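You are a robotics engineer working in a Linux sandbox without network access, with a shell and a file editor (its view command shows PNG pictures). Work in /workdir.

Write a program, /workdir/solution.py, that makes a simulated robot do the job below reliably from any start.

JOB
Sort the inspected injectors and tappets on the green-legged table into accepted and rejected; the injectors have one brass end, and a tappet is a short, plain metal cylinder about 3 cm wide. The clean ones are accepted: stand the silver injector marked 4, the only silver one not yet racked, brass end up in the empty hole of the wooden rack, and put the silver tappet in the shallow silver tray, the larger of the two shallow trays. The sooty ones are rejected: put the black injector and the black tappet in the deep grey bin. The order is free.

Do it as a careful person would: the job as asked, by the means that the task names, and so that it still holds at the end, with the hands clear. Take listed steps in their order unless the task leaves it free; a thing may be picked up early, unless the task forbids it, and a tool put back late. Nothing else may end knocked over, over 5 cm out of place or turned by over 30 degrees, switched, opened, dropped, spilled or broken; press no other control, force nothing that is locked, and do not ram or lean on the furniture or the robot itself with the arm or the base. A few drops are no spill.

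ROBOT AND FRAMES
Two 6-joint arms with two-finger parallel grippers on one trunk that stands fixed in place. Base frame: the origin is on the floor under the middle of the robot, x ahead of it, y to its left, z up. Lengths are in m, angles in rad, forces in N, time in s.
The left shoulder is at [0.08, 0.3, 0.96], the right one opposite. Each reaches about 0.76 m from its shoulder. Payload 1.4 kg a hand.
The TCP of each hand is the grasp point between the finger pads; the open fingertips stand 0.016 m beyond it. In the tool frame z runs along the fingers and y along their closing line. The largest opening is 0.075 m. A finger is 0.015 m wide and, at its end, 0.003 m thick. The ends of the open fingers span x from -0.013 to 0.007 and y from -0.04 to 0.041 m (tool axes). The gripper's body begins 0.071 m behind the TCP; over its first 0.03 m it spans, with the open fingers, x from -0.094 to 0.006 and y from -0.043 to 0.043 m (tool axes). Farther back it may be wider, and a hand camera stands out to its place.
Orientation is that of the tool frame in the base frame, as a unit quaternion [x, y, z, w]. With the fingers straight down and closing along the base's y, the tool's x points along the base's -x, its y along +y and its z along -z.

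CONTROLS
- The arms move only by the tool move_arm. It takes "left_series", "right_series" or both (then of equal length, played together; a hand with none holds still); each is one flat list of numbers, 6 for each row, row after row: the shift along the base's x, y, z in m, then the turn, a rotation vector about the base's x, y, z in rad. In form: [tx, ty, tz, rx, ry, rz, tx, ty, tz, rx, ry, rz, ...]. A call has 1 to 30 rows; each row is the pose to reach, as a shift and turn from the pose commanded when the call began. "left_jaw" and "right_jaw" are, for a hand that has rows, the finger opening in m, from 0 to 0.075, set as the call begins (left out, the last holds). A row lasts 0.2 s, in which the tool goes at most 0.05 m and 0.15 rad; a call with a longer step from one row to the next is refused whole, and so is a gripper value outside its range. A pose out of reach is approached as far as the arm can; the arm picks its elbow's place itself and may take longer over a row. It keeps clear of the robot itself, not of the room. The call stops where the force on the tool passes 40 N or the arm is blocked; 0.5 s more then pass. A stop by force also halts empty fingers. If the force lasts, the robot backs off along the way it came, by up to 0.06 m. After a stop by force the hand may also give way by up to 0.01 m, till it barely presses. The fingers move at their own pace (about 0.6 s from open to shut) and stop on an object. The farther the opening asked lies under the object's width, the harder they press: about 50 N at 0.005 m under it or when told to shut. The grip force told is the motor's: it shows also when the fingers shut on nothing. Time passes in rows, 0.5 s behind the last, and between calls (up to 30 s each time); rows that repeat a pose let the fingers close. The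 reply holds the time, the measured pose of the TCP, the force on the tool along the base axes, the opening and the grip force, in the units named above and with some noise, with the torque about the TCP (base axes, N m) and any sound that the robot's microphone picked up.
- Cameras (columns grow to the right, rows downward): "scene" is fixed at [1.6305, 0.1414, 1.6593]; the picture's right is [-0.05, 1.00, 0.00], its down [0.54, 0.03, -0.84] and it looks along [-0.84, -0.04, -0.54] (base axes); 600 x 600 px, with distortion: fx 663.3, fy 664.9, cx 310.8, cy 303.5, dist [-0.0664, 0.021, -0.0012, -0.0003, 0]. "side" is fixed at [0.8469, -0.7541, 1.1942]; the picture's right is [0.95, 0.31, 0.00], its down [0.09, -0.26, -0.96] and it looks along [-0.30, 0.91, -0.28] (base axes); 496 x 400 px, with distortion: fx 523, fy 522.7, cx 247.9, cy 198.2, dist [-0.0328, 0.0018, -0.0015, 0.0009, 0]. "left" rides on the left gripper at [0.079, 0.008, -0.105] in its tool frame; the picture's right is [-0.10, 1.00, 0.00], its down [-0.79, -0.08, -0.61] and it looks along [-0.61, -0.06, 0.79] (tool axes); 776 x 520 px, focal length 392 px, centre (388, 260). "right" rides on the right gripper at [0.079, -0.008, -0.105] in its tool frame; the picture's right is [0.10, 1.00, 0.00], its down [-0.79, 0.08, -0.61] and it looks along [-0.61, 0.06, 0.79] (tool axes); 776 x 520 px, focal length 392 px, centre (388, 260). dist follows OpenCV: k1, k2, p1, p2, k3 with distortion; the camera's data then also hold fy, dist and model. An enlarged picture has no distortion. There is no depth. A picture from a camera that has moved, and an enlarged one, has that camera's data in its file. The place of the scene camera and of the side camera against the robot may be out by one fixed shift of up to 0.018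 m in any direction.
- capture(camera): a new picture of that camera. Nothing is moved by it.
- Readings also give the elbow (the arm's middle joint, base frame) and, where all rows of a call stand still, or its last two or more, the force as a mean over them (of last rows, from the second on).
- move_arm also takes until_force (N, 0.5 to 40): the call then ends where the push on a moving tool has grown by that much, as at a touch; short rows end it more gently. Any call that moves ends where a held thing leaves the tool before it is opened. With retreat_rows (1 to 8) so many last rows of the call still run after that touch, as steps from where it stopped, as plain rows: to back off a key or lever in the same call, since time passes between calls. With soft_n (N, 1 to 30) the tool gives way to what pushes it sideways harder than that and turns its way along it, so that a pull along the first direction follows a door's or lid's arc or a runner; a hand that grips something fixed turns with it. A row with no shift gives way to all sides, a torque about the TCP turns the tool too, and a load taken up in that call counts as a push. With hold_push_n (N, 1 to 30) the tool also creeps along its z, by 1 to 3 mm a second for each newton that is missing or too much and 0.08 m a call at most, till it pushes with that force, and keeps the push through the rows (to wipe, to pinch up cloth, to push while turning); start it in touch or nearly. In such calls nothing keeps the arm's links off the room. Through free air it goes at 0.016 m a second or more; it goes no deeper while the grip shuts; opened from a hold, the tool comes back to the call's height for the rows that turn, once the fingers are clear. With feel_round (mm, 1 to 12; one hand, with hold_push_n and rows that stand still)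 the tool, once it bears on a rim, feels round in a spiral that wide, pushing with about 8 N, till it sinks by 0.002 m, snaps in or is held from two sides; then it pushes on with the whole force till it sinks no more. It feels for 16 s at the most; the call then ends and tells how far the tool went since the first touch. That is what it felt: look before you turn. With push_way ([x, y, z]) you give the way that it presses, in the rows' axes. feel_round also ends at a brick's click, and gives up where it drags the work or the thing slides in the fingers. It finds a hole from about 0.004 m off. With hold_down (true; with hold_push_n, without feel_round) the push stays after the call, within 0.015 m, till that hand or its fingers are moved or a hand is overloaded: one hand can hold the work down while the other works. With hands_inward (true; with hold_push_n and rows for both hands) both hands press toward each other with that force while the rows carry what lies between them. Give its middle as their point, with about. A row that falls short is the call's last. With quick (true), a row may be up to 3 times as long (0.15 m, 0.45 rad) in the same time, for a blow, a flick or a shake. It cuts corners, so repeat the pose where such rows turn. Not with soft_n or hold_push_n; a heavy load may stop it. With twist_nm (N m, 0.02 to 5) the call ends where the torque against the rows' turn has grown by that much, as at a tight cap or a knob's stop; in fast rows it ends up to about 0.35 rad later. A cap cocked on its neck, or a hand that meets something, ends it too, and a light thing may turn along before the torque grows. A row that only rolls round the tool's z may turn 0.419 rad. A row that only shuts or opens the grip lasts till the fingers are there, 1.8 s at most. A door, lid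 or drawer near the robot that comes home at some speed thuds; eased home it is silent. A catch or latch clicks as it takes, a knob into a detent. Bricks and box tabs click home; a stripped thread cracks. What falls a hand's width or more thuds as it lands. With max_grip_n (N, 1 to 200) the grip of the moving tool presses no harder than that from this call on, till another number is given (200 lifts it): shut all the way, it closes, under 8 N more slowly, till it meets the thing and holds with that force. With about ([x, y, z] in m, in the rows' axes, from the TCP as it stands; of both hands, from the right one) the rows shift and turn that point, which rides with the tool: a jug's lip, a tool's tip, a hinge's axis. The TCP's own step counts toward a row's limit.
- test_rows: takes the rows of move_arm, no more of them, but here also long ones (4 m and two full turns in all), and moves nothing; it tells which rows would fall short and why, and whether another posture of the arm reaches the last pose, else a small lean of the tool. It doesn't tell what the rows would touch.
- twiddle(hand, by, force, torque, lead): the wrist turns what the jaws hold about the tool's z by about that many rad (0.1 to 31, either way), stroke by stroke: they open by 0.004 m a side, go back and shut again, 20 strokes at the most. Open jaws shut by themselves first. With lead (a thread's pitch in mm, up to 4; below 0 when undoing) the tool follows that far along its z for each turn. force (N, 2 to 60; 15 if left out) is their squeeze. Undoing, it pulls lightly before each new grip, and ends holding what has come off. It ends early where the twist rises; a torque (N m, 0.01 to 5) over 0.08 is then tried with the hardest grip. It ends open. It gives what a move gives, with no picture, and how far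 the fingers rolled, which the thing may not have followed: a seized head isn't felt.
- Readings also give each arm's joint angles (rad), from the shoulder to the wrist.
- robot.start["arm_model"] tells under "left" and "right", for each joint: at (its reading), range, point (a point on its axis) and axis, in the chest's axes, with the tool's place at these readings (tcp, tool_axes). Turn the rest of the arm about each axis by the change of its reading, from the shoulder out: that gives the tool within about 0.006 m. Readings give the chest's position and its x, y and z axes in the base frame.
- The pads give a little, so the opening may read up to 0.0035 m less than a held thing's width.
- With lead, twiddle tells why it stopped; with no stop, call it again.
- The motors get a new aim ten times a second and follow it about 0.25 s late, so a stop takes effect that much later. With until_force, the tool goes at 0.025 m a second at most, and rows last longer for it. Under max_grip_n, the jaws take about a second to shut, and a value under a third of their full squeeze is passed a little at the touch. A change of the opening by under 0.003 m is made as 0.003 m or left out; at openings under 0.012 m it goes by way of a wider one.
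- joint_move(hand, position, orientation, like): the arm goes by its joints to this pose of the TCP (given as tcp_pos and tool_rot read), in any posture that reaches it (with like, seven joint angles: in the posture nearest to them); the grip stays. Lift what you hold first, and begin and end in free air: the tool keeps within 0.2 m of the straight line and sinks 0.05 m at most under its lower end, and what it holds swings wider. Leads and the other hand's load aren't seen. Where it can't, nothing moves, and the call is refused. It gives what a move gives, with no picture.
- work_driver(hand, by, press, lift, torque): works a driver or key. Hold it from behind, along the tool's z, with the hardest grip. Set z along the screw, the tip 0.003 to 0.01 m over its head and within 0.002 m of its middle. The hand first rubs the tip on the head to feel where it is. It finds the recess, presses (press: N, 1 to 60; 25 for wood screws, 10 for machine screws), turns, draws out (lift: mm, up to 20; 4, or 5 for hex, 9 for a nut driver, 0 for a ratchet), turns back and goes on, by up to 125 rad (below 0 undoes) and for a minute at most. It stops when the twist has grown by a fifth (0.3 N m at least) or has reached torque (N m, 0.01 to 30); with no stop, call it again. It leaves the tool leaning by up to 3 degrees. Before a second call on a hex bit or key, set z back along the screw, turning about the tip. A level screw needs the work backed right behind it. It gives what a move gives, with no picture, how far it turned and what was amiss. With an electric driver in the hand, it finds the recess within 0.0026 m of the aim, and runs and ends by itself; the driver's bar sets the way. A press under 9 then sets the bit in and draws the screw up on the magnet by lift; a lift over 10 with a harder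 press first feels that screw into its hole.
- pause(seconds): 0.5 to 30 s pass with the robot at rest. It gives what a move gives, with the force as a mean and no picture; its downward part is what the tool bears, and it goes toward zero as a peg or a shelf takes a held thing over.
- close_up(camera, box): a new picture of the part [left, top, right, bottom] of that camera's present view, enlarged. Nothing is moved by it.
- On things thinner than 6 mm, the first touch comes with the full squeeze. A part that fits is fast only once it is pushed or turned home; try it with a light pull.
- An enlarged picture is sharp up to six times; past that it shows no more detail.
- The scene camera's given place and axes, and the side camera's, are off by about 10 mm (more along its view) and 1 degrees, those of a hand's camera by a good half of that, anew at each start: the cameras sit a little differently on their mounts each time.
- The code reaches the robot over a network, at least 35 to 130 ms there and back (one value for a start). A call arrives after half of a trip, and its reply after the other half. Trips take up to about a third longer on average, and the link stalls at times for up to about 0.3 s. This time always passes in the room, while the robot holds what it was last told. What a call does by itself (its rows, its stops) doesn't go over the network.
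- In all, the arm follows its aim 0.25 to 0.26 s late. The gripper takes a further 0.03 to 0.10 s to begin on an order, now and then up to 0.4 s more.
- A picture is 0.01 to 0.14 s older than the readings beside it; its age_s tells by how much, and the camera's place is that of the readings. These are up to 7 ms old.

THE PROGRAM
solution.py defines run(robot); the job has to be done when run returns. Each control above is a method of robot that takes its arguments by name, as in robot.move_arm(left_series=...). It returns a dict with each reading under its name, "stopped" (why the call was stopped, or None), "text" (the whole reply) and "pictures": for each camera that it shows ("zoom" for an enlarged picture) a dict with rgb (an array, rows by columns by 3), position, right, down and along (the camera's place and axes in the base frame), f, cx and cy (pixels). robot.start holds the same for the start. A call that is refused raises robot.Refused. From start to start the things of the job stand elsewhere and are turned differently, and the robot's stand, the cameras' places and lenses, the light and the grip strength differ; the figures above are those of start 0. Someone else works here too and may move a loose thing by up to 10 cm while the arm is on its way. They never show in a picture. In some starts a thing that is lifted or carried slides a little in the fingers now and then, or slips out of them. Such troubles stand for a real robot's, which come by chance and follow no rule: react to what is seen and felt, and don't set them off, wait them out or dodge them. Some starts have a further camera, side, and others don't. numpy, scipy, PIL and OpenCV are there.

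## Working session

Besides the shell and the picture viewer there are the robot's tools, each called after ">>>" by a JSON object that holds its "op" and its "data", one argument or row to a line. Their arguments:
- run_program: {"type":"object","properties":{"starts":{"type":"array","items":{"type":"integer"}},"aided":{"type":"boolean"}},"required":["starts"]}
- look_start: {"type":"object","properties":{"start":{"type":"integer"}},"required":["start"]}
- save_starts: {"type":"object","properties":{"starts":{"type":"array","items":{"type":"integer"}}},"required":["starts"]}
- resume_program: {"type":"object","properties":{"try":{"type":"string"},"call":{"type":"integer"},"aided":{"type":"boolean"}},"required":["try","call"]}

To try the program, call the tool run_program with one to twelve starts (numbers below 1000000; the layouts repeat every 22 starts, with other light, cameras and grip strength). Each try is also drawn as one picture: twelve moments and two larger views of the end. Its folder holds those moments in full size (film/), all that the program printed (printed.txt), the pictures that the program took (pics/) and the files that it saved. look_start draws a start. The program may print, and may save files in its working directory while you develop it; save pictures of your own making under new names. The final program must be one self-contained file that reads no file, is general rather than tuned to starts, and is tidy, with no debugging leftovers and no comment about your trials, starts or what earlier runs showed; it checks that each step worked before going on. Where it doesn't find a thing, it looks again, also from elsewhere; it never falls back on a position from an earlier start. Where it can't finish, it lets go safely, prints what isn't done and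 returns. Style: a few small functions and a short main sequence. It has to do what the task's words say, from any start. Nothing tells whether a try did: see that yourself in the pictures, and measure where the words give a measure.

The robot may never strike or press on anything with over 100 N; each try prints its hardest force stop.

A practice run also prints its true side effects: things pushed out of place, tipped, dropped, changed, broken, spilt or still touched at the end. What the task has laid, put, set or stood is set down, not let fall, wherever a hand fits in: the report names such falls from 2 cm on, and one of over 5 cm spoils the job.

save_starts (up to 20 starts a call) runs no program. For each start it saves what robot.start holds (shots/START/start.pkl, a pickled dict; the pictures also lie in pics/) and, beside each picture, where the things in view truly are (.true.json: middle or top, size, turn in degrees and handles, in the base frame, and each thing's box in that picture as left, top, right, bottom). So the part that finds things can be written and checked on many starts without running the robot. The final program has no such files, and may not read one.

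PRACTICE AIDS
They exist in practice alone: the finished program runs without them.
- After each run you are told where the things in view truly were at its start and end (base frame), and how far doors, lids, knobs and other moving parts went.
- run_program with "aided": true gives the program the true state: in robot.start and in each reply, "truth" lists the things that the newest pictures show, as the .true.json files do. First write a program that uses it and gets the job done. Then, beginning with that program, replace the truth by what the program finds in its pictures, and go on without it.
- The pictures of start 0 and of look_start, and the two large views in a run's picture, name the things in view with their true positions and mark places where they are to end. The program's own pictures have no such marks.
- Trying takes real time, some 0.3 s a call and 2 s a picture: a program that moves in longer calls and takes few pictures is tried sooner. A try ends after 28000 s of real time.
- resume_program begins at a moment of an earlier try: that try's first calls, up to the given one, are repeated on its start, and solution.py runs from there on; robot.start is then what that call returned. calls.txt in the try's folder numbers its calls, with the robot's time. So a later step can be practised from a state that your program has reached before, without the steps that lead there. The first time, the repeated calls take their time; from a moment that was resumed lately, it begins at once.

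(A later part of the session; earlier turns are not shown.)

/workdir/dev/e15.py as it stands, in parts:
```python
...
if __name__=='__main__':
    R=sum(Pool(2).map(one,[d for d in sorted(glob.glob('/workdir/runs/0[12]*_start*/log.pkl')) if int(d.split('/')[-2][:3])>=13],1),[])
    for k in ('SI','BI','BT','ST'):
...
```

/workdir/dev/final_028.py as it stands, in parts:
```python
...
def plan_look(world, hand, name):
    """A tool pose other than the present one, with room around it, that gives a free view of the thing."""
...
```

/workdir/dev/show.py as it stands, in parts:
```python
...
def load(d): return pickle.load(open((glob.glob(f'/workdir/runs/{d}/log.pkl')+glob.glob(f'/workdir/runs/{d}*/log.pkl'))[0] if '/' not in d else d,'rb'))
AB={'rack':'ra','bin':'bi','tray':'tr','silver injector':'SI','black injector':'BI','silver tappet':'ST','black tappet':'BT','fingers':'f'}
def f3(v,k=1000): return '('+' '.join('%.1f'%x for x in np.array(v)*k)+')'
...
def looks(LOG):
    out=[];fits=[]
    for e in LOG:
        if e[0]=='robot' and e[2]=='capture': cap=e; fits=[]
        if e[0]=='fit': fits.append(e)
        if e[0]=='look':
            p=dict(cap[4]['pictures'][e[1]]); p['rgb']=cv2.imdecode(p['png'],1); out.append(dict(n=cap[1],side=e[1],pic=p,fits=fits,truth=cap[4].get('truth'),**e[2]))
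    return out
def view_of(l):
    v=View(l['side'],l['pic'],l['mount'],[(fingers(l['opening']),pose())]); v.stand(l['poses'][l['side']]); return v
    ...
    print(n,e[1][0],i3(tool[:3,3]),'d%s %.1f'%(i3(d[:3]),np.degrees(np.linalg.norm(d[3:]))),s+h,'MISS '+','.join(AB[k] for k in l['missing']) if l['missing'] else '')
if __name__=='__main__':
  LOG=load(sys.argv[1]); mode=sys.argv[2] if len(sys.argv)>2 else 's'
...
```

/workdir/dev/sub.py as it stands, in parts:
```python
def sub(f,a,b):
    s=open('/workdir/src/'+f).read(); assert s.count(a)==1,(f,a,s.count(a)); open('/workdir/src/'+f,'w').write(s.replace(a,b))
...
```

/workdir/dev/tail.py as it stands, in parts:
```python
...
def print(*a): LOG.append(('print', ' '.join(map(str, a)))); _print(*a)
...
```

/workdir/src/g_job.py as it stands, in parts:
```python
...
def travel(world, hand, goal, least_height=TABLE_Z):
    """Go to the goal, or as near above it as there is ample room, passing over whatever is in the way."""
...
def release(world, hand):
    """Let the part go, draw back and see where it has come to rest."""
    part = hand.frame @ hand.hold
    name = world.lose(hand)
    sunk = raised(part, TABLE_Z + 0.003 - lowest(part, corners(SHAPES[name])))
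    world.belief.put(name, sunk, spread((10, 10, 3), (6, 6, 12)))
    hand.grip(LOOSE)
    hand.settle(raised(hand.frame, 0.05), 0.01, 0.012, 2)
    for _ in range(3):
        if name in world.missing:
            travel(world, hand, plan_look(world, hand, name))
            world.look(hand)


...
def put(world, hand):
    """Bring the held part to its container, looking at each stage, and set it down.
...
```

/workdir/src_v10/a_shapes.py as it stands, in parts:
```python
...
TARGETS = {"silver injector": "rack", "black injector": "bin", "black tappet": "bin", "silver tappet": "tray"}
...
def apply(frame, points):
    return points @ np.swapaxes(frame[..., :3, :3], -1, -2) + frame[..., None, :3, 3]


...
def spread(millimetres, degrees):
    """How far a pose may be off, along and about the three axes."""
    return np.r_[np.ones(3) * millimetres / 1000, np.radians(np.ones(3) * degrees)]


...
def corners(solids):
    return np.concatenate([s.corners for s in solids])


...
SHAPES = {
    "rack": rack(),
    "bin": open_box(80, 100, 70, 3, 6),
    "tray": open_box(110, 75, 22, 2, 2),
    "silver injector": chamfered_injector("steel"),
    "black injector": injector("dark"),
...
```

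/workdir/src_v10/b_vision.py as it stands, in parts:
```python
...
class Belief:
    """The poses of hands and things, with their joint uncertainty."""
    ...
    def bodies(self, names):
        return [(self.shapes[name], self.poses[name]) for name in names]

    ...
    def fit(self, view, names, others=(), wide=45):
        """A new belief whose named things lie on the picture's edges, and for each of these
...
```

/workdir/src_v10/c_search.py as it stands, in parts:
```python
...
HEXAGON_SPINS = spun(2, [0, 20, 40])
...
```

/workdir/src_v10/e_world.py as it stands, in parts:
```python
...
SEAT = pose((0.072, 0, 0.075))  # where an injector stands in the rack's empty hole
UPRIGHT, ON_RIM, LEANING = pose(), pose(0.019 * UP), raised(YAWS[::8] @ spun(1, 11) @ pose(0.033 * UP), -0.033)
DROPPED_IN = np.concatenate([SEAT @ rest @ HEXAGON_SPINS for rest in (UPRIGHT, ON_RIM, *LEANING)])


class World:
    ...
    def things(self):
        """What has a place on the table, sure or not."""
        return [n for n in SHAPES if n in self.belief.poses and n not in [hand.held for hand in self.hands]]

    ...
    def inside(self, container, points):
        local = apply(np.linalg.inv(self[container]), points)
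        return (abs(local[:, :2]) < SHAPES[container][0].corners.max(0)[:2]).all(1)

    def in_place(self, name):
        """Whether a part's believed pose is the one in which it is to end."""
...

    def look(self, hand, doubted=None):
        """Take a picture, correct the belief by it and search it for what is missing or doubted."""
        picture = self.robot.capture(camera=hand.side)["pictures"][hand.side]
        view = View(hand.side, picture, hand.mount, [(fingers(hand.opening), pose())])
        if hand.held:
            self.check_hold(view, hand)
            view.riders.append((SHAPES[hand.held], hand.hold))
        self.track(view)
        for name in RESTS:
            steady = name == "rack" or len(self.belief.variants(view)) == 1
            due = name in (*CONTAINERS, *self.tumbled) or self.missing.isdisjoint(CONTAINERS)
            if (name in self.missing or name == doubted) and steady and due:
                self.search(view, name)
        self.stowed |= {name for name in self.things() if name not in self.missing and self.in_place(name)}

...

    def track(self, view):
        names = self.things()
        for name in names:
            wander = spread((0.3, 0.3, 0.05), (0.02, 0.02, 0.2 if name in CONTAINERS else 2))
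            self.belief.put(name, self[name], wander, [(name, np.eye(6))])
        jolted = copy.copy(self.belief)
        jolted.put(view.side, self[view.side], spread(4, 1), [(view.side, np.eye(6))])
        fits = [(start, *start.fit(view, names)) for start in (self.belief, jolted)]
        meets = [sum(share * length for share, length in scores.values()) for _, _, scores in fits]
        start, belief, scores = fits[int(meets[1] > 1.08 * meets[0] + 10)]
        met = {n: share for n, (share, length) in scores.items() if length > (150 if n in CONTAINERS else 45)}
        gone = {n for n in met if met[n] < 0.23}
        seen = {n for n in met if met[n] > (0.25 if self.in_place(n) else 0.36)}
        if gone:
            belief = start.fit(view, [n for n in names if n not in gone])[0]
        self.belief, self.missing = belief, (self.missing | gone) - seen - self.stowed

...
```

```bash
cd /workdir && cat src/d_hand.py src/f_plan.py
```

```text
# ---------------------------------------------------------------- a hand

class Setback(Exception):
    """A step did not work out."""


def tool_turn(heading, pitch, roll=0):
    """The tool's orientation, from degrees: pitch 0 points the fingers down, 90 along the heading."""
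    return spun(2, heading) @ spun(1, -np.asarray(pitch)) @ spun(1, 180) @ spun(2, roll)


class Hand:
    """One arm. Its poses are true ones, as its camera shows them. The motors' readings differ from them,
    mainly by an offset in each joint; the belief holds these six offsets as a pose of their own."""

    def __init__(self, world, side):
        self.world, self.robot, self.side = world, world.robot, side
        self.sign = 1 if side == "left" else -1
        self.base, self.joints, self.trail = np.array([0.06, 0.3 * self.sign, 0.96]), side + " joints", np.zeros(6)
        self.held, self.hold, self.vain_grips = None, None, []
        self.reading, self.opening = self.parse(self.robot.start)
        self.mount = self.find_mount(self.robot.start["pictures"][side])
        world.belief.put(self.joints, pose(), np.array([0.02, 0.025, 0.03, 0.045, 0.045, 0.045]))
        world.belief.put(side, self.reading, spread(3, 1), [(self.joints, self.jacobian(self.reading))])

    def parse(self, reply):
        reading = pose(reply[self.side + "_tcp_pos"], Rotation.from_quat(reply[self.side + "_tool_rot"]).as_matrix())
        return reading, reply[self.side + "_gripper_width"]

    def find_mount(self, picture):
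        """Where the camera really sits on the tool, from how it sees the fingers."""
        axes = Rotation.from_matrix(np.transpose([picture["right"], picture["down"], picture["along"]]))
        belief = Belief({"fingers": fingers(self.opening)})
        belief.put(self.side, np.linalg.inv(self.reading) @ pose(picture["position"], axes.as_matrix()), spread(6, 1))
        belief.put("fingers", pose(), spread(0, 0))
        return belief.fit(View(self.side, picture), ["fingers"])[0].poses[self.side]

    @property
    def frame(self):
        return self.world[self.side]

    def load(self):
        """Dots on the held part, in the tool frame."""
        return apply(self.hold, edge_dots(SHAPES[self.held])) if self.held else np.zeros((0, 3))

    def outward(self, frames):
        return unit((frames[..., :3, 3] - self.base) * [1, 1, 0])

    def posture(self, frames):
        """The six joints' angles at these tool poses, their axes, and a point on each axis."""
        wrist, x, z = frames @ pose((-0.044, 0, -0.166)), frames[..., :3, 0], frames[..., :3, 2]
        out, wrist = self.outward(wrist), wrist[..., :3, 3]
        across = np.cross(out, UP)
        link = unit(z - dot(z, across) * across)
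        shoulder, knuckle, flat = self.base + 0.02 * out, wrist - 0.074 * link, np.cross(link, across)
        rise, tilt = (np.arctan2(v[..., 2:], dot(v, out)) for v in (knuckle - shoulder, link))
        fold = np.arccos(np.minimum(np.linalg.norm(knuckle - shoulder, axis=-1, keepdims=True) / 0.516, 1))
        elbow = shoulder + 0.258 * (np.cos(rise + fold) * out + np.sin(rise + fold) * UP)
        angles = [np.arctan2(out[..., 1:2], out[..., :1]), rise + fold, -2 * fold, tilt - rise + fold + 0.24,
                  np.arcsin(dot(z, across)), np.arctan2(dot(np.cross(flat, x), z), dot(flat, x))]
        return (np.concatenate(angles, -1), np.stack([UP + 0 * z, across, across, across, flat, z], -2),
                np.stack([self.base + 0 * z, shoulder, elbow, knuckle, wrist, wrist], -2))

    def jacobian(self, frames):
        _, axes, points = self.posture(frames)
        return np.concatenate([np.cross(axes, frames[..., None, :3, 3] - points), axes], -1).swapaxes(-1, -2)

    def reach(self, frames):
        """The room that the joints have left at these poses: 1 is ample, below 0 is out of reach."""
        angles, _, points = self.posture(nudged(frames, -self.error(frames)))
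        stretch = (0.507 - np.linalg.norm(points[..., 3, :] - points[..., 1, :], axis=-1)) / 0.025
        return np.minimum(stretch, (([1.48, 1.0, 2.0] - abs(angles[..., 3:])) / [0.2, 0.3, 0.3]).min(-1))

    def error(self, readings):
        """The step from such readings to the true poses."""
        change = self.jacobian(readings) - self.jacobian(self.reading)
        return step_between(self.reading, self.frame) + change @ step_between(pose(), self.world[self.joints])

    def as_read(self, frames):
        readings = frames
        for _ in range(3):
            readings = nudged(frames, -self.error(readings))
        return readings

    def leaned(self, frames, room=0.5):
        """The poses with the fingers swung outward, or else upward, just enough to leave the joints that room."""
        axes = [unit(np.cross(way, self.outward(frames))) for way in (frames[:, :3, 2], -UP)]
        leans = np.concatenate([np.radians(np.arange(0, 50, 1.0))[:, None, None] * axis for axis in axes])
        options = nudged(frames, np.concatenate([0 * leans, leans], -1))
        return options[np.minimum(self.reach(options), room).argmax(0), np.arange(len(frames))]

    def path(self, start, goal):
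        """Rows from one pose to another that start and end gently and keep the wrist from winding up."""
        neutral = tool_turn(0, 35)
        ends = step_between(neutral, np.array([start, goal]))
        room = np.linspace(*np.clip(self.reach(np.array([start, goal])) - 0.1, -0.15, 0.5), 30)
        steps = step_between(neutral, self.leaned(nudged(neutral, np.linspace(*ends, 30)), room))
        steps[0] = ends[0]
        way = np.r_[0, np.cumsum(np.linalg.norm(np.diff(steps, axis=0) * [1, 1, 1, 0.3, 0.3, 0.3], axis=1) + 1e-9)]
        when = 0.5 - 0.5 * np.cos(np.linspace(0, np.pi, int(way[-1] / 0.015 + 3.7))[1:])
        return nudged(neutral, np.stack([np.interp(when * way[-1], way, s) for s in steps.T], 1))

    def follow(self, reply):
        """Take over the readings of a reply."""
        reading, self.opening = self.parse(reply)
        shift, twist = np.linalg.norm(step_between(self.reading, reading).reshape(2, 3), axis=1)
        drift = spread(0.3 + 10 * shift + 1.2 * twist, 0.1 + 1.5 * shift + 0.4 * twist)
        follows = (self.side, np.eye(6)), (self.joints, self.jacobian(reading) - self.jacobian(self.reading))
        self.world.belief.put(self.side, nudged(reading, self.error(reading)), drift, follows)
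        self.reading = reading

    def check_grip(self):
        """The opening tells when the part has gone, or when an upright injector has slid down to its brass end."""
        upright, along = (self.frame @ self.hold)[2, 2] > 0.7, np.linalg.inv(self.hold)[2, 3]
        if self.opening < (0.009 if upright or along > 0.012 else 0.015):
            raise Setback(f"the {self.world.lose(self)} slipped out of the fingers")
        if "injector" in self.held and upright and self.opening < 0.023 and abs(along) < 0.012:
            self.hold = backed(self.hold, 0.031 - along)
            raise Setback(f"the {self.held} has slid down in the fingers")

    def send(self, steps, **options):
        """Play rows and check what came of them."""
        try:
            reply = self.robot.move_arm(**{self.side + "_series": np.ravel(steps).tolist()}, **options)
        except self.robot.Refused as refusal:
            raise Setback(f"a move of the {self.side} arm was refused: {refusal}")
        self.follow(reply)
        if self.held:
            self.check_grip()
        if reply["stopped"]:
            self.trail = np.zeros(6)
            raise Setback(f"the {self.side} arm was stopped: {reply['stopped']}")

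    def go(self, goal):
        """Move there. Friction makes each joint trail its command, so where it turns back, the command leaps."""
        rows = np.r_[[self.reading], self.as_read(self.path(self.frame, goal))]
        play = np.array([3, 25 * np.linalg.norm(goal[:3, 3] - self.base), 7.5, 5, 4.5, 5]) / 1000
        angles, trails = self.posture(rows)[0], [self.trail]
        for change in np.diff(angles, axis=0):
            trails.append(np.clip(trails[-1] + 4 * change, -play, play))
        rows = nudged(rows, (self.jacobian(rows) @ np.array(trails)[..., None])[..., 0])
        for k in range(1, len(rows), 30):
            self.send(step_between(rows[k - 1], rows[k:k + 30]))
        self.trail = np.clip(trails[-1] + 0.4 * (angles[-1] - self.posture(self.reading)[0]), -play, play)

    def settle(self, goal, across, height=0.003, tries=5):
        """Go there, and make up for what the soft joints fall short. Commands that move nothing only press,
        so these are limited and taken back. Three times the allowance off is a setback."""
        def off(miss):
            twist = np.linalg.norm(miss[3:]) / (0.02 + 3 * across)
            return max(np.hypot(*miss[:2]) / across, abs(miss[2]) / height, twist)

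        miss, pressed = step_between(self.frame, goal), np.zeros(6)
        for _ in range(tries):
            if off(miss) > 1 and np.linalg.norm(pressed[:3]) < 0.025:
                self.go(goal)
                before, miss = miss, step_between(self.frame, goal)
                stalled = np.linalg.norm((miss - before)[:3]) < 0.5 * np.linalg.norm(before[:3])
                pressed = miss + pressed * stalled
        if off(miss) > 1 and 0.013 < np.linalg.norm(pressed[:3]) < 0.06:
            self.send(np.outer((1, 2, 3), -0.25 * pressed))
        if off(miss) > 3.3:
            raise Setback(f"the {self.side} arm does not get to its place")

    def grip(self, opening):
        self.send(np.zeros((5, 6)), **{self.side + "_jaw": float(opening)})


# ---------------------------------------------------------------- planning

LOOSE = 0.04  # the opening that lets a part go
DETOUR = 10  # the cost of laying a part down for another grip
TOO_DEAR = 75  # the cost from which a plan is not carried out
TABLE_EDGE = 0.21  # how far the table reaches from the middle of the rack toward the robot


def wide(name, part, cramped):
    """The opening that passes over a part; a standing injector, which topples easily, gets the most room."""
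    if "injector" in name and part[2, 2] > 0.7:
        return 0.05 if cramped else 0.062
    return 0.041 if cramped else 0.054 if "tappet" in name else 0.048


def lowest(frames, dots):
    return apply(frames, dots)[..., 2].min(-1)


def crowding(world, opening, ignore=None, margins=((0.004, 12), (0.009, 2), (0.016, 0.7))):
    """A function that rates tool poses by how near the hand and its load come to anything."""
    hand = hand_dots(opening)
    high = hand[:, 2] < -0.025
    reliefs = [world.relief(margin, [n for n in world.things() if n != ignore]) for margin, _ in margins]

    def rate(frames, load=hand[:0]):
        points = apply(frames, np.r_[hand, load])
        sag = TABLE_Z - points[:, :len(hand), 2][:, high].min(1)
        return sum(weight * np.sqrt(np.maximum(np.maximum(relief(points).max(1), sag + margin), 0) / 0.004)
                   for relief, (margin, weight) in zip(reliefs, margins))
    return rate


def intrusion(world, part, points):
    """How deep a hand's points would be in the table or the bin when it reaches for a part outside the bin."""
    if "bin" not in world.things() or world.inside("bin", part[None, :3, 3])[0]:
        return 0
    depth = (corners(SHAPES["bin"]).max(0) - abs(apply(np.linalg.inv(world["bin"]), points))).min(-1)
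    return np.maximum(depth, TABLE_Z - points[..., 2]).max(-1, initial=0)


def strain(hand, frames):
    room = hand.reach(frames)
    return 4 * np.maximum(0.7 - room, 0) ** 2 + 300 * np.maximum(-room, 0)


def optimise(rate, low, high, count=1500):
    """The cost and pose of the cheapest of many random trials, narrowed down round by round."""
    random, low, high = np.random.default_rng(0), np.array(low), np.array(high)
    trials = random.uniform(low, high, (count, len(low)))
    for scale in (0.1, 0.06, 0.035, 0.02, 0.01, 0):
        frames, cost = rate(*trials.T)
        best = trials[np.argsort(cost)[:15]]
        trials = np.r_[best, random.choice(best, 300) + scale * (high - low) * random.normal(size=(300, len(low)))]
        trials = trials.clip(low, high)
    return cost.min(), frames[cost.argmin()]


def askew(name, parts, target):
    """The cost of letting a part go in these orientations: how far it would tip."""
    tilt = np.arctan2(np.hypot(parts[:, 0, 2], parts[:, 1, 2]), parts[:, 2, 2])
    if target == "rack":
        return (tilt / 0.035) ** 2
    if "injector" in name:
        return ((tilt - 1.5) / 0.3) ** 2
    return (np.min([tilt, np.pi - tilt, abs(tilt - np.pi / 2) + 0.25], 0) / 0.2) ** 2


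def plan_place(world, hand, name, hold=None):
    """The cost and tool pose of the best way to put a part away; without a hold, for the best hold."""
    container, crowded = world[TARGETS[name]], crowding(world, LOOSE, name)
    solids, size = SHAPES[name], SHAPES[TARGETS[name]][0].corners.max(0)
    outward = np.degrees(np.arctan2(*hand.outward(container)[1::-1]))

    def in_rack(heading, pitch, roll):
        turns = tool_turn(outward + heading, pitch, roll)
        parts = turns @ (spun(1, pitch - 180) if hold is None else hold)
        middle = apply(parts, np.array([[0, 0, -0.03]]))[:, 0]
        frames = pose((container @ SEAT)[:3, 3] - 0.03 * UP - middle) @ turns
        cost = askew(name, parts, "rack") + crowded(frames) + strain(hand, raised(frames, 0.045))
        return frames, cost + 6 * (turns[:, :3, 1] @ container[:3, 1]) ** 2

    def on_floor(x, y, extra, heading, pitch, roll):
        turns = tool_turn(outward + heading, pitch, roll)
        parts = np.broadcast_to(pose(-0.005 * UP), turns.shape) if hold is None else turns @ hold
        height = extra + np.maximum(-lowest(parts, corners(solids)) if hold is not None else 0.018,
                                    0.001 - lowest(turns, corners(fingers(LOOSE))))
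        frames = pose(apply(container, np.c_[x, y, x * 0 + 1] * size) + height[:, None] * UP) @ turns
        cost = ((height + parts[:, 2, 3] - 0.013) / 0.009) ** 2 + 0.5 * (x ** 2 + y ** 2) + strain(hand, frames)
        if hold is None:
            return frames, cost + crowded(frames, edge_dots([rod(20, -5, 5, "dark", sides=8)])) + (roll / 20) ** 2
        return frames, cost + askew(name, parts, TARGETS[name]) + crowded(frames, apply(hold, edge_dots(solids)[::2]))

    if TARGETS[name] == "rack":
        return optimise(in_rack, (-45, 45, -4), (45, 80, 4))
    return optimise(on_floor, (-0.75, -0.75, 0, -45, 20, -60), (0.75, 0.75, 0.025, 45, 70, 60))


def plan_pick(world, hand, name, cramped):
    """The cost, tool pose and opening of the best grip across the part's axis, counting the way there, how the part
    can then be put away, and whether the like has failed. An injector is taken by its hexagon or else by its body.
    In a cramped place the fingers open less and grip with their tips."""
    part, opening = world[name], wide(name, world[name], cramped)
    crowded, dots, ground = crowding(world, opening, name), hand_dots(opening), lowest(part, corners(SHAPES[name]))
    place_cost, place = plan_place(world, hand, name)

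    def grips(spin, slant, along):
        on_body = (along > 0.7) * ("injector" in name)
        frames = part @ pose(-0.027 * np.outer(on_body, UP)) @ spun(2, spin) @ spun(1, slant)
        frames, closing = backed(frames, 0.007 * cramped), frames[:, :3, 1]
        away = unit(UP - closing * closing[:, 2:])
        lift = np.maximum(ground + 0.002 - lowest(frames, corners(fingers(opening))), 0) / np.maximum(away[:, 2], 0.1)
        frames = pose(away * lift[:, None]) @ frames
        cost = (np.maximum(lift - 0.006, 0) / 0.003) ** 2 + (closing[:, 2] / 0.2) ** 2 + strain(hand, frames)
        cost += np.minimum(askew(name, place @ np.linalg.inv(frames) @ part, TARGETS[name]), DETOUR)
        cost += np.cross(hand.outward(frames), frames[:, :3, 2])[:, 2] ** 2 + 1.5 * DETOUR * on_body
        cost += sum(2 * (abs((frames - vain) * [1, 1, 1, 20]).max((1, 2)) < 0.3) for vain in hand.vain_grips)
        cost += 4 * np.maximum(0.3 - hand.reach(backed(frames, 0.06)), 0)
        cost += 3000 * intrusion(world, part, apply(frames, dots))
        return frames, cost + np.max([crowded(backed(frames, d)) for d in (0, 0.025, 0.05)], 0)

    if place_cost > TOO_DEAR:
        return place_cost, None, None
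    cost, frame = optimise(grips, (0, 0, 0), (360, 360, 1), 2500)
    return cost + place_cost + 5 * cramped, frame, opening


def plan_lift(world, hand):
    """Two tool poses that raise the held part and take it in from the table's edge, as far as there is room."""
    ways = np.arange(0, max(world["rack"][0, 3] - TABLE_EDGE / 2 - hand.frame[0, 3], 0.001), 0.005)
    frames = pose(np.outer(ways, (1, 0, 0)) + 0.02 * UP) @ hand.frame
    barred = crowding(world, hand.opening, margins=((0.012, 1),))(frames, hand.load()) + (hand.reach(frames) < 0.3)
    return frames[0], raised(frames[(np.cumsum(barred[1:]) == 0).sum()], 0.01)


def plan_aside(world, hand):
    """A tool pose that lays the held part crosswise on a free spot near the shoulder, where many grips reach it."""
    crowded, load, beset = crowding(world, LOOSE), hand.load(), world.relief(0.04, world.things())

    def spots(x, y, yaw, tilt, spin):
        parts = spun(2, yaw) @ spun(1, tilt) @ spun(2, spin)
        turns = parts @ np.linalg.inv(hand.hold)
        fall = np.maximum(lowest(turns, load) + 0.001 - lowest(turns, corners(fingers(LOOSE))), 0)
        frames = pose(np.c_[x, y, TABLE_Z + fall - lowest(turns, load)]) @ turns
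        cost = 4 * askew(hand.held, parts, "table") + (fall / 0.005) ** 2 + strain(hand, frames) + crowded(frames, load)
        cost += 5 * (beset(apply(frames, load)).max(1) > 0) + 60 * np.hypot(x - hand.base[0], y - hand.base[1])
        return frames, cost + (dot(parts[:, :3, 2], hand.outward(frames))[:, 0] / 0.3) ** 2

    x, y = world["rack"][0, 3] - TABLE_EDGE + 0.045, hand.base[1]
    return optimise(spots, (x, y - 0.15, 0, 0, 0), (x + 0.08, y + 0.15, 360, 180, 360), 6000)[1]


def plan_look(world, hand, name):
    """A tool pose other than the present one, with room around it, that gives a free view of the thing."""
    crowded = crowding(world, hand.opening, margins=((0.025, 20),))
    middle = apply(world[name], corners(SHAPES[name])).mean(0) + 0.008 * UP
    outward = np.degrees(np.arctan2(*hand.outward(world[name])[1::-1]))
    relief = world.relief(0.008, [n for n in world.things() if n != name])

    def lookouts(heading, pitch, roll, across, distance):
        turns = tool_turn(outward + heading, pitch, roll)
        cameras, rays = turns @ hand.mount, unit(np.c_[across, 0 * across - 0.33, 0 * across + 1])
        sight = (cameras[:, :3, :3] @ rays[..., None])[..., 0]
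        frames = pose(middle - distance[:, None] * sight - cameras[:, :3, 3]) @ turns
        hidden = relief(middle - np.arange(0.015, 0.2, 0.005)[:, None, None] * sight).max(0)
        cost = 300 * np.maximum(hidden, 0) + 2 * sight[:, 2] + (roll / 90) ** 2 + across ** 2 + 5 * distance
        change = np.linalg.norm(((frames - hand.frame) @ hand.mount)[:, :3, 3], axis=1)
        cost += np.maximum(1 - change / 0.06, 0)
        return frames, cost + strain(hand, frames) + crowded(frames, hand.load())

    return optimise(lookouts, (-40, 10, -100, -0.65, 0.2), (40, 70, 100, 0.65, 0.35))[1]
```

```bash
cd /workdir/dev && cat > e16.py <<'EOF'
from show import *
from multiprocessing import Pool
def alone(b,v,n,fr):
    known=b.bodies([k for k in SHAPES if k in b.poses and k!=n]); r=[]
    for sp in HEXAGON_SPINS:
        b2=copy.copy(b); b2.put(n,fr@sp,spread((10,10,3),(6,6,12))); b3,s=b2.fit(v,[n],known); r.append((s[n][0]*(s[n][1]>45),s[n][1]))
    return max(r)
def one(d):
    L=load(d); LS=looks(L); out=[]; rng=np.random.default_rng(1)
    for a,l in zip(LS,LS[1:]):
        n=a['held']
        if n and not l['held'] and n in l['poses'] and any(n in f[2] and len(f[2])>1 for f in l['fits']):
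            v=view_of(l); sc=[f[2][n] for f in l['fits'] if n in f[2] and len(f[2])>1]
            b=Belief(SHAPES); b.poses,b.cov=dict(l['poses']),l['cov'].copy()
            t=alone(b,v,n,l['poses'][n]); fs=[]
            if TARGETS[n]!='rack':
                # a ghost of the same kind elsewhere in the container, with the real one known
                C=l['poses'][TARGETS[n]]; size=SHAPES[TARGETS[n]][0].corners.max(0)
                ghost={'black injector':'silver injector','black tappet':'silver tappet','silver tappet':'black tappet'}[n]
                for k in range(40):
                    p=apply(C,np.array([[*(rng.uniform(-1,1,2)*(size[:2]-0.022)),0]]))[0]; fr=l['poses'][n].copy()
                    if np.hypot(*(p-fr[:3,3])[:2])<0.05: continue
                    fr[:2,3]=p[:2]
                    if 'inj' in n and not (abs(apply(np.linalg.inv(C)@fr,corners(SHAPES[n]))[:,:2])<size[:2]).all(): continue
                    fs.append(alone(b,v,ghost,fr)[0])
                    if len(fs)>=2: break
            out.append((d.split('/')[-2][-3:],l['n'],AB[n],sc[0][0],t[0],t[1],fs))
    return out
if __name__=='__main__':
    R=sum(Pool(2).map(one,[d for d in sorted(glob.glob('/workdir/runs/0[12]*_start*/log.pkl')) if int(d.split('/')[-2][:3])>=18],1),[])
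    pickle.dump(R,open('/workdir/out/e16.pkl','wb'))
    for k in ('SI','BI','BT','ST'):
        A=np.array([r[3:6] for r in R if r[2]==k],float); F=sum([r[6] for r in R if r[2]==k],[]) or [0]
        print(k,len(A),'track',100*np.percentile(A[:,0],[0,10,25,50]),'alone',100*np.percentile(A[:,1],[0,10,25,50]),'ghost',len(F),100*np.percentile(F,[50,75,90,97,100]))
    for r in R:
        if r[3]<.27: print(r[:3],'track %.2f alone %.2f len %d'%r[3:6],np.round(r[6],2))
EOF
time timeout 570 python e16.py
```

```text
SI 19 track [51.4 53.5 56.6 60.9] alone [52.5 52.9 56.5 61.2] ghost 1 [0. 0. 0. 0. 0.]
BI 19 track [11.3 13.2 25.2 36.4] alone [29.  40.6 49.  51.8] ghost 38 [10.1 13.9 18.2 29.4 35.9]
BT 19 track [ 9.1 19.  28.3 47.7] alone [39.8 46.9 49.3 58.3] ghost 38 [ 9.6 20.7 25.6 29.4 37.7]
ST 19 track [47.3 49.6 52.3 55.6] alone [46.1 51.  53.3 56.2] ghost 38 [14.7 20.6 26.2 39.4 56.1]
('212', 82, 'BI') track 0.26 alone 0.59 len 153 [0.2 0.2]
('232', 78, 'BI') track 0.26 alone 0.54 len 200 [0.1 0.1]
('290', 75, 'BI') track 0.24 alone 0.61 len 144 [0.1 0.1]
('290', 100, 'BT') track 0.25 alone 0.57 len 100 [0. 0.]
('297', 79, 'BI') track 0.11 alone 0.29 len 184 [0.4 0.2]
('299', 74, 'BI') track 0.27 alone 0.41 len 184 [0.1 0.1]
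('305', 110, 'BI') track 0.20 alone 0.60 len 196 [0.2 0.1]
('310', 152, 'BT') track 0.22 alone 0.40 len 116 [0.1 0. ]
('312', 74, 'BI') track 0.13 alone 0.56 len 178 [0.1 0.1]
('312', 99, 'BT') track 0.20 alone 0.58 len 146 [0.4 0.2]
('323', 136, 'BT') track 0.09 alone 0.49 len 68 [0.2 0. ]
('327', 118, 'BI') track 0.13 alone 0.40 len 177 [0.1 0.1]
('327', 145, 'BT') track 0.13 alone 0.56 len 136 [0.1 0.1]
real	2m0.755s
user	3m14.058s
sys	0m17.357s
```

```bash
cd /workdir && cp -r src src_v10b && cd dev && python - <<'EOF'
from sub import *
import inspect; print(inspect.getsource(sub))
EOF
grep -n "in_place" /workdir/src/*.py
```

```text
def sub(f,a,b):
    s=open('/workdir/src/'+f).read(); assert s.count(a)==1,(f,a,s.count(a)); open('/workdir/src/'+f,'w').write(s.replace(a,b))

/workdir/src/e_world.py:38:    def in_place(self, name):
/workdir/src/e_world.py:60:        self.stowed |= {name for name in self.things() if name not in self.missing and self.in_place(name)}
/workdir/src/e_world.py:88:        seen = {n for n in met if met[n] > (0.25 if self.in_place(n) else 0.36)}
/workdir/src/g_job.py:197:        elif name in world.things() and world.in_place(name):
```

```bash
cd /workdir && cat src/a_shapes.py && cat dev/tail.py
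```

```text
"""Sort the injectors and tappets: the clean ones into the rack and the tray, the sooty ones into the bin.

Simple solid models of the things are fitted to the edges in the hand cameras' pictures. That tells where the things
are and also where the hands truly are. Grips and places are planned on these models, approached in stages with a
look at each, and checked afterward. After a setback the program looks again and plans anew. It begins at run().
"""
import copy
import itertools

import cv2
import numpy as np
from scipy.spatial.transform import Rotation

TARGETS = {"silver injector": "rack", "black injector": "bin", "black tappet": "bin", "silver tappet": "tray"}
CONTAINERS = ("rack", "bin", "tray")
TABLE_Z = 0.85
UP = np.array([0.0, 0.0, 1.0])


# ---------------------------------------------------------------- geometry

def turn(vectors):
    vectors = np.asarray(vectors, float)
    return Rotation.from_rotvec(vectors.reshape(-1, 3)).as_matrix().reshape(vectors.shape[:-1] + (3, 3))


def unit(v):
    return v / (np.linalg.norm(v, axis=-1, keepdims=True) + 1e-12)


def grid(*axes):
    return np.stack(np.meshgrid(*axes, indexing="ij"), -1).reshape(-1, len(axes))


def pose(position=(0, 0, 0), rotation=np.eye(3)):
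    """A 4 x 4 pose, or a stack of them."""
    position, rotation = np.asarray(position, float), np.asarray(rotation)
    out = np.zeros(np.broadcast_shapes(position.shape[:-1], rotation.shape[:-2]) + (4, 4))
    out[..., :3, :3], out[..., :3, 3], out[..., 3, 3] = rotation, position, 1
    return out


def spun(axis, degrees):
    """Poses that are only turned, about axis 0, 1 or 2."""
    return pose(rotation=turn(np.radians(degrees)[..., None] * np.eye(3)[axis]))


def apply(frame, points):
    return points @ np.swapaxes(frame[..., :3, :3], -1, -2) + frame[..., None, :3, 3]


def nudged(frame, step):
    """The frame shifted by step[:3] and turned about its own origin by step[3:]."""
    return pose(frame[..., :3, 3] + step[..., :3], turn(step[..., 3:]) @ frame[..., :3, :3])


def step_between(a, b):
    twist = Rotation.from_matrix(b[..., :3, :3] @ a[:3, :3].T).as_rotvec()
    return np.concatenate([b[..., :3, 3] - a[:3, 3], twist], -1)


def dot(a, b):
    return (a * b).sum(-1, keepdims=True)


def raised(frame, height):
    return pose(np.multiply.outer(height, UP)) @ frame


def backed(frame, distance):
    return frame @ pose(np.multiply.outer(distance, -UP))


def swing(a, b):
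    """The shortest turn that takes direction a to direction b."""
    axis = np.cross(a, b)
    return turn(unit(axis) * np.arctan2(np.linalg.norm(axis), a @ b))


def carried(frame, old, new):
    """The frame taken along by a round part whose middle and axis go from one pose to another."""
    return pose(new[:3, 3], swing(old[:3, 2], new[:3, 2])) @ pose(-old[:3, 3]) @ frame


def apart(a, b):
    """How far the middles of two poses lie apart, with the angle between their axes counted at 5 cm."""
    return np.linalg.norm(a[:3, 3] - b[:3, 3]) + 0.05 * np.linalg.norm(a[:3, 2] - b[:3, 2])


def spread(millimetres, degrees):
    """How far a pose may be off, along and about the three axes."""
    return np.r_[np.ones(3) * millimetres / 1000, np.radians(np.ones(3) * degrees)]


# ---------------------------------------------------------------- shapes (drawn in mm)

class Solid:
    """A convex body between two rings of corners, with its faces and edges."""

    def __init__(self, ring0, ring1, colour, drawn=True):
        a, b = np.array(ring0) / 1000, np.array(ring1) / 1000
        a2, b2, n = np.roll(a, -1, 0), np.roll(b, -1, 0), len(a)
        self.corners, self.colour, self.drawn = np.r_[a, b], colour, drawn
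        self.centre = self.corners.mean(0)
        self.middles = np.r_[(a + a2 + b + b2) / 4, [a.mean(0), b.mean(0)]]
        areas = np.r_[np.cross(b2 - a, b - a2), [np.cross(a, a2).sum(0), np.cross(b, b2).sum(0)]] / 2
        self.areas = areas * np.sign(dot(self.middles - self.centre, areas))
        self.normals = unit(self.areas)
        self.offsets = (self.normals * self.middles).sum(1)
        k = np.arange(n)
        self.edges = np.stack([np.r_[a, b, a], np.r_[a2, b2, b]], 1)
        self.faces = np.stack([np.r_[k, k, k], np.r_[[n] * n, [n + 1] * n, (k - 1) % n]], 1)
        self.sharp = self.normals[self.faces].prod(1).sum(1) < 0.7

    def seen_edges(self, eye):
        front = (self.normals @ eye > self.offsets)[self.faces].sum(1)
        return self.edges[self.drawn & ((front == 1) | (front == 2) & self.sharp)]

    def hides(self, eye, points):
        a = self.normals @ eye - self.offsets + 4e-4
        b = points @ self.normals.T - self.offsets + 4e-4
        t = a / (a - b + 1e-12)
        enter = np.where(a > 0, np.where(b < 0, t, 2), 0).max(1)
        return enter < np.where((a <= 0) & (b > 0), t, 1).min(1)


def ring(radius, z, x=0, sides=20):
    a = np.arange(sides) * 2 * np.pi / sides
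    return np.c_[x + radius * np.sin(a), radius * np.cos(a), np.full(sides, z)]


def rod(radius, z0, z1, colour, x=0, sides=20):
    return Solid(ring(radius, z0, x, sides), ring(radius, z1, x, sides), colour)


def oblong(xs, ys, z):
    return [(xs[i], ys[j], z) for i, j in ((0, 0), (1, 0), (1, 1), (0, 1))]


def box(xs, ys, zs, colour="dark"):
    return Solid(oblong(xs, ys, zs[0]), oblong(xs, ys, zs[1]), colour)


def open_box(x, y, height, wall, floor):
    sides = [((s * x, s * (x - wall)), (-y, y)) for s in (-1, 1)]
    sides += [((-x, x), (s * y, s * (y - wall))) for s in (-1, 1)]
    return [box((-x, x), (-y, y), (0, floor), "grey")] + [box(*side, (0, height), "grey") for side in sides]


def turned(profile, colour, sides=20):
    """A body of revolution from (radius, height) pairs."""
    rings = [ring(radius, z, 0, sides) for radius, z in profile]
    return [Solid(a, b, colour) for a, b in zip(rings, rings[1:])]


def injector(colour, x=0, z=0):
    """Nozzle, body, hexagon and brass end, about the middle of the hexagon."""
    return [rod(4.2, z - 69, z - 44, "dark", x), rod(10.5, z - 44, z - 9, colour, x),
            rod(15.6, z - 9, z + 9, colour, x, sides=6), rod(6.7, z + 9, z + 36, "warm", x)]


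def chamfered_injector(colour):
    nozzle, _, _, brass = injector(colour)
    return [nozzle, *turned([(9.5, -44), (10.5, -43), (10.5, -10), (9.5, -9)], colour),
            *turned([(14.1, -9), (15.6, -7.5), (15.6, 7.5), (14.1, 9)], colour, sides=6), brass]


def tappet(colour, grooves=()):
    """A cylinder with chamfered ends, about its middle."""
    return turned([(14.2, -12.5), *[(15.4, z) for z in (-11.3, *grooves, 11.3)], (14.2, 12.5)], colour)


def rack():
    """A plate with four tubes; the one at x = 72 is empty."""
    solids = [box((-100, 100), (-29, 29), (0, 6), "warm"), rod(12.5, 49, 50.5, "warm", 72)]
    solids += [rod(21.5, 6, 50, "warm", x) for x in (-72, -24, 24, 72)]
    return solids + [s for x in (-72, -24, 24) for s in injector("steel", x, 75)]


def fingers(opening):
    """The fingers in the tool frame; only the edges of their outline are drawn."""
    solids, half = [], opening * 500
    for s in (-1, 1):
        tip, middle, root = (oblong(xs, (s * half, s * (half + thick)), z) for xs, thick, z in
                             (((-5.6, 6.3), 2.6, 16), ((-26.9, 6.9), 7, -11.4), ((-41.4, 7.6), 20.3, -45)))
        solids += [Solid(tip, middle, "dark", np.isin(range(12), (0, 1, 2, 3, 8, 10, 11))),
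                   Solid(middle, root, "dark", np.isin(range(12), (8, 10, 11)))]
    return solids


def corners(solids):
    return np.concatenate([s.corners for s in solids])


def edge_dots(solids, gap=0.009):
    edges = np.concatenate([s.edges for s in solids])
    dots = np.concatenate([np.linspace(a, b, int(np.linalg.norm(b - a) / gap) + 2) for a, b in edges])
    return dots[np.unique((dots / 0.004).round(), axis=0, return_index=True)[1]]


def hand_dots(opening):
    """Dots on the gripper's outside, in the tool frame."""
    out = opening * 500 + 22
    roots = Solid(oblong((-42, 8), (-out, out), -45), oblong((-92, 12), (-out, out), -60), "dark")
    palm, motor = box((-94, 8), (-45, 45), (-100, -71)), rod(32, -190, -100, "dark", -44, 8)
    camera, stalk = box((71, 95), (-19, 19), (-124, -100)), box((8, 71), (-8, 8), (-116, -106))
    return edge_dots(fingers(opening) + [roots, palm, motor, camera, stalk])


SHAPES = {
    "rack": rack(),
    "bin": open_box(80, 100, 70, 3, 6),
    "tray": open_box(110, 75, 22, 2, 2),
    "silver injector": chamfered_injector("steel"),
    "black injector": injector("dark"),
    "silver tappet": tappet("steel", (-1.9, 0.8)),
    "black tappet": tappet("dark"),
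}


# ======== DEV LOGGING ========
import pickle, time, traceback
LOG = []
def _wrap(owner, name, after=None):
    f = owner[name] if isinstance(owner, dict) else getattr(owner, name)
    def g(*a, **k):
        t = time.process_time()
        if after is None: LOG.append(('call', name, [x if isinstance(x, str) else getattr(x, 'side', None) for x in a]))
        r = f(*a, **k)
        if after: after(r, time.process_time() - t, *a, **k)
        return r
    if isinstance(owner, dict): owner[name] = g
    else: setattr(owner, name, g)
class Proxy:
    def __init__(s, robot):
        s.robot, s.start, s.Refused, s.n, s.pics = robot, robot.start, robot.Refused, 0, 0
        LOG.append(('start', {**{k: v for k, v in robot.start.items() if k != 'pictures'}, 'pics': {c: {**{a: b for a, b in p.items() if a != 'rgb'}, 'png': cv2.imencode('.png', p['rgb'])[1]} for c, p in robot.start.get('pictures', {}).items() if c in ('left', 'right')}}))
    def __getattr__(s, name):
        def call(**k):
            r = getattr(s.robot, name)(**k); s.n += 1
            d = {a: b for a, b in r.items() if a != 'pictures'}
            d['pictures'] = {c: {**{a: b for a, b in p.items() if a != 'rgb'}, 'png': cv2.imencode('.png', p['rgb'])[1]} for c, p in r.get('pictures', {}).items()}
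            LOG.append(('robot', s.n, name, k, d))
            return r
        return call
def _looked(r, t, w, hand, *a, **k):
    LOG.append(('look', hand.side, dict(poses=w.belief.poses, cov=w.belief.cov, missing=set(w.missing), stowed=set(w.stowed), v=2, held=hand.held, hold=hand.hold, mount=hand.mount, opening=hand.opening, reading=hand.reading, t=t)))
def _fitted(r, t, b, view, names, *a, **k):
    LOG.append(('fit', view.side, r[1], b.poses[view.side]))
_wrap(World, 'look', _looked); _wrap(Belief, 'fit', _fitted)
for _n in ('plan_pick', 'plan_place'):
    _wrap(globals(), _n, lambda r, t, w, h, name, *a, _n=_n: LOG.append(('plan', _n, h.side, name, r, t)))
_wrap(Hand, 'go', lambda r, t, h, goal, *a: LOG.append(('go', h.side, goal, h.frame)))
for _n in ('pick', 'put', 'survey', 'travel', 'lay_aside'): _wrap(globals(), _n)
_print = print
def print(*a): LOG.append(('print', ' '.join(map(str, a)))); _print(*a)
_run = run
#HOOK
def run(robot):
    try: _run(Proxy(robot))
    except Exception: print(traceback.format_exc()[-900:])
    finally: pickle.dump(LOG, open('log.pkl', 'wb'))
```

```bash
cd /workdir/dev && python - <<'EOF'
from sub import *
sub('e_world.py','''DROPPED_IN = np.concatenate([SEAT @ rest @ HEXAGON_SPINS for rest in (UPRIGHT, ON_RIM, *LEANING)])
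''','''DROPPED_IN = np.concatenate([SEAT @ rest @ HEXAGON_SPINS for rest in (UPRIGHT, ON_RIM, *LEANING)])
SETTLING = spread((10, 10, 3), (6, 6, 12))  # how far a part may shift and tip when it is let go
''')
sub('e_world.py','''    def look(self, hand, doubted=None):
''','''    def look(self, hand, doubted=None, released=None):
''')
sub('e_world.py','''        self.track(view)
''','''        self.track(view)
        if released in self.missing and TARGETS[released] != "rack" and self.in_place(released):
            self.check_rest(view, released)
''')
sub('e_world.py','''    def track(self, view):
''','''    def check_rest(self, view, name):
        """See whether a part that was let go in the bin or the tray lies there, though perhaps a little shifted."""
        known = self.belief.bodies([n for n in self.things() if n != name])
        for spin in HEXAGON_SPINS:
            belief = copy.copy(self.belief)
            belief.put(name, self[name] @ spin, SETTLING)
            belief, scores = belief.fit(view, [name], known)
            met, length = scores[name]
            if met > 0.36 and length > 45 and self.inside(TARGETS[name], belief.poses[name][None, :3, 3])[0]:
                self.belief, self.missing = belief, self.missing - {name}
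                return

    def track(self, view):
''')
sub('e_world.py','''        gone = {n for n in met if met[n] < 0.23}
        seen = {n for n in met if met[n] > (0.25 if self.in_place(n) else 0.36)}
''','''        gone, seen = {n for n in met if met[n] < 0.23}, {n for n in met if met[n] > 0.36}
''')
sub('g_job.py','''sunk, spread((10, 10, 3), (6, 6, 12)))''','''sunk, SETTLING)''')
sub('g_job.py','''            travel(world, hand, plan_look(world, hand, name))
            world.look(hand)
''','''            travel(world, hand, plan_look(world, hand, name))
            world.look(hand, released=name)
''')
EOF
cd /workdir && dev/build.sh dev && awk 'length>120' src/*.py | wc -l
```

```text
0
```

>>> {"op": "run_program", "data": {
  "starts": [322,323,297,349]
}}

```text
start 322: the program ran to its end; ended at 450 s after 176 calls; force stops 0; side effects: none; picture: runs/030_start322/film.png
truly, at the start (base frame, m): diesel injector middle [0.582, -0.031, 0.902], turned -14.0 degrees; injector rack fourth hole top [0.69, -0.017, 0.855], turned -90.0 degrees; bucket tappet middle [0.507, 0.305, 0.862], turned -82.0 degrees; tappet tray middle [0.72, 0.28, 0.861], turned -90.0 degrees; sooty injector middle [0.548, -0.173, 0.864], turned -14.0 degrees; parts bin middle [0.715, -0.15, 0.885], turned -180.0 degrees; sooty tappet middle [0.61, -0.314, 0.862], turned 156.0 degrees; diesel injector middle [0.69, 0.127, 0.908], turned 180.0 degrees; diesel injector middle [0.69, 0.079, 0.908], turned -180.0 degrees; injector rack middle [0.69, 0.055, 0.875], turned -90.0 degrees; diesel injector middle [0.69, 0.031, 0.908], turned -180.0 degrees
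truly, at the end (base frame, m): diesel injector middle [0.688, -0.019, 0.908], turned -57.0 degrees; injector rack fourth hole top [0.689, -0.017, 0.855], turned -90.0 degrees; bucket tappet middle [0.704, 0.29, 0.865], turned -87.0 degrees; tappet tray middle [0.72, 0.28, 0.861], turned -90.0 degrees; sooty injector middle [0.708, -0.175, 0.866], turned 5.0 degrees; parts bin middle [0.715, -0.15, 0.885], turned 180.0 degrees; sooty tappet middle [0.707, -0.106, 0.865], turned 154.0 degrees; diesel injector middle [0.69, 0.127, 0.908], turned 180.0 degrees; diesel injector middle [0.69, 0.079, 0.908], turned 180.0 degrees; diesel injector middle [0.689, 0.031, 0.908], turned 180.0 degrees; injector rack middle [0.689, 0.055, 0.875], turned -90.0 degrees; m-ten bolt middle [0.83, 0.17, 0.868], turned -90.0 degrees; m-ten bolt middle [0.83, 0.125, 0.868], turned -90.0 degrees
the black tappet is not where it was
the silver injector is in the rack
the black injector is in the bin
the black tappet is in the bin
the silver tappet is in the tray

start 323: the program ran to its end; ended at 342 s after 130 calls; force stops 0; side effects: none; picture: runs/030_start323/film.png
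truly, at the start (base frame, m): diesel injector middle [0.547, -0.063, 0.902], turned -88.0 degrees; injector rack fourth hole top [0.69, -0.067, 0.855], turned -90.0 degrees; bucket tappet middle [0.608, 0.073, 0.862], turned 1.0 degrees; tappet tray middle [0.644, 0.309, 0.861], turned -97.0 degrees; sooty injector middle [0.537, -0.148, 0.864], turned -131.0 degrees; parts bin middle [0.715, -0.2, 0.885], turned -180.0 degrees; sooty tappet middle [0.565, -0.369, 0.862], turned 25.0 degrees; diesel injector middle [0.69, 0.077, 0.908], turned 180.0 degrees; diesel injector middle [0.69, 0.029, 0.908], turned -180.0 degrees; diesel injector middle [0.69, -0.019, 0.908], turned -180.0 degrees; injector rack middle [0.69, 0.005, 0.875], turned -90.0 degrees
truly, at the end (base frame, m): diesel injector middle [0.688, -0.068, 0.908], turned -111.0 degrees; injector rack fourth hole top [0.69, -0.067, 0.855], turned -90.0 degrees; bucket tappet middle [0.644, 0.316, 0.865], turned 38.0 degrees; tappet tray middle [0.644, 0.309, 0.861], turned -97.0 degrees; sooty injector middle [0.655, -0.265, 0.867], turned 173.0 degrees; parts bin middle [0.654, -0.225, 0.885], turned 180.0 degrees; sooty tappet middle [0.647, -0.204, 0.865], turned -18.0 degrees; diesel injector middle [0.69, 0.077, 0.908], turned 180.0 degrees; diesel injector middle [0.69, 0.029, 0.908], turned 180.0 degrees; diesel injector middle [0.69, -0.019, 0.908], turned 180.0 degrees; injector rack middle [0.69, 0.005, 0.875], turned -90.0 degrees; m-ten bolt middle [0.83, 0.12, 0.868], turned -90.0 degrees; m-ten bolt middle [0.83, 0.075, 0.868], turned -90.0 degrees
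the silver injector is in the rack
the black injector is in the bin
the black tappet is in the bin
the silver tappet is in the tray

start 297: the program ran to its end; ended at 376 s after 148 calls; force stops 0; side effects: none; picture: runs/030_start297/film.png
truly, at the start (base frame, m): diesel injector middle [0.507, 0.027, 0.902], turned 1.0 degrees; injector rack fourth hole top [0.69, 0.033, 0.855], turned -90.0 degrees; bucket tappet middle [0.586, 0.184, 0.862], turned -110.0 degrees; tappet tray middle [0.7, 0.381, 0.861], turned 78.0 degrees; sooty injector middle [0.572, -0.08, 0.864], turned -87.0 degrees; parts bin middle [0.715, -0.1, 0.885], turned -180.0 degrees; sooty tappet middle [0.519, -0.328, 0.862], turned -102.0 degrees; diesel injector middle [0.69, 0.177, 0.908], turned 180.0 degrees; diesel injector middle [0.69, 0.129, 0.908], turned -180.0 degrees; injector rack middle [0.69, 0.105, 0.875], turned -90.0 degrees; diesel injector middle [0.69, 0.081, 0.908], turned -180.0 degrees; m-ten bolt middle [0.83, 0.22, 0.868], turned -90.0 degrees
truly, at the end (base frame, m): diesel injector middle [0.689, 0.033, 0.908], turned 35.0 degrees; injector rack fourth hole top [0.69, 0.033, 0.855], turned -90.0 degrees; bucket tappet middle [0.704, 0.391, 0.865], turned -98.0 degrees; tappet tray middle [0.7, 0.381, 0.861], turned 78.0 degrees; sooty injector middle [0.715, -0.076, 0.865], turned -174.0 degrees; parts bin middle [0.715, -0.1, 0.885], turned 180.0 degrees; sooty tappet middle [0.728, -0.13, 0.865], turned -87.0 degrees; diesel injector middle [0.69, 0.177, 0.908], turned 180.0 degrees; diesel injector middle [0.69, 0.129, 0.908], turned 180.0 degrees; diesel injector middle [0.69, 0.081, 0.908], turned 180.0 degrees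; injector rack middle [0.69, 0.105, 0.875], turned -90.0 degrees; m-ten bolt middle [0.83, 0.175, 0.868], turned -90.0 degrees; m-ten bolt middle [0.83, 0.22, 0.868], turned -90.0 degrees
the black injector is not where it was
the silver injector is in the rack
the black injector is in the bin
the black tappet is in the bin
the silver tappet is in the tray

start 349: the program ran to its end; ended at 341 s after 131 calls; force stops 0; side effects: none; picture: runs/030_start349/film.png
truly, at the start (base frame, m): diesel injector middle [0.642, -0.096, 0.902], turned 47.0 degrees; injector rack fourth hole top [0.74, -0.067, 0.855], turned -90.0 degrees; bucket tappet middle [0.659, 0.257, 0.862], turned 147.0 degrees; tappet tray middle [0.77, 0.23, 0.861], turned -90.0 degrees; sooty injector middle [0.592, -0.245, 0.864], turned -169.0 degrees; parts bin middle [0.765, -0.2, 0.885], turned -180.0 degrees; sooty tappet middle [0.627, -0.348, 0.862], turned 155.0 degrees; diesel injector middle [0.74, 0.077, 0.908], turned 180.0 degrees; diesel injector middle [0.74, 0.029, 0.908], turned -180.0 degrees; diesel injector middle [0.74, -0.019, 0.908], turned -180.0 degrees
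truly, at the end (base frame, m): diesel injector middle [0.74, -0.069, 0.908], turned 38.0 degrees; injector rack fourth hole top [0.74, -0.067, 0.855], turned -90.0 degrees; bucket tappet middle [0.735, 0.257, 0.865], turned 144.0 degrees; tappet tray middle [0.77, 0.23, 0.861], turned -90.0 degrees; sooty injector middle [0.771, -0.195, 0.866], turned 175.0 degrees; parts bin middle [0.765, -0.2, 0.885], turned 180.0 degrees; sooty tappet middle [0.774, -0.235, 0.869], turned -93.0 degrees; diesel injector middle [0.74, 0.077, 0.908], turned 180.0 degrees; diesel injector middle [0.74, -0.019, 0.908], turned 180.0 degrees; diesel injector middle [0.74, 0.029, 0.908], turned 180.0 degrees; injector rack middle [0.74, 0.005, 0.875], turned -90.0 degrees
the silver injector is in the rack
the black injector is in the bin
the black tappet is in the bin
the silver tappet is in the tray
```

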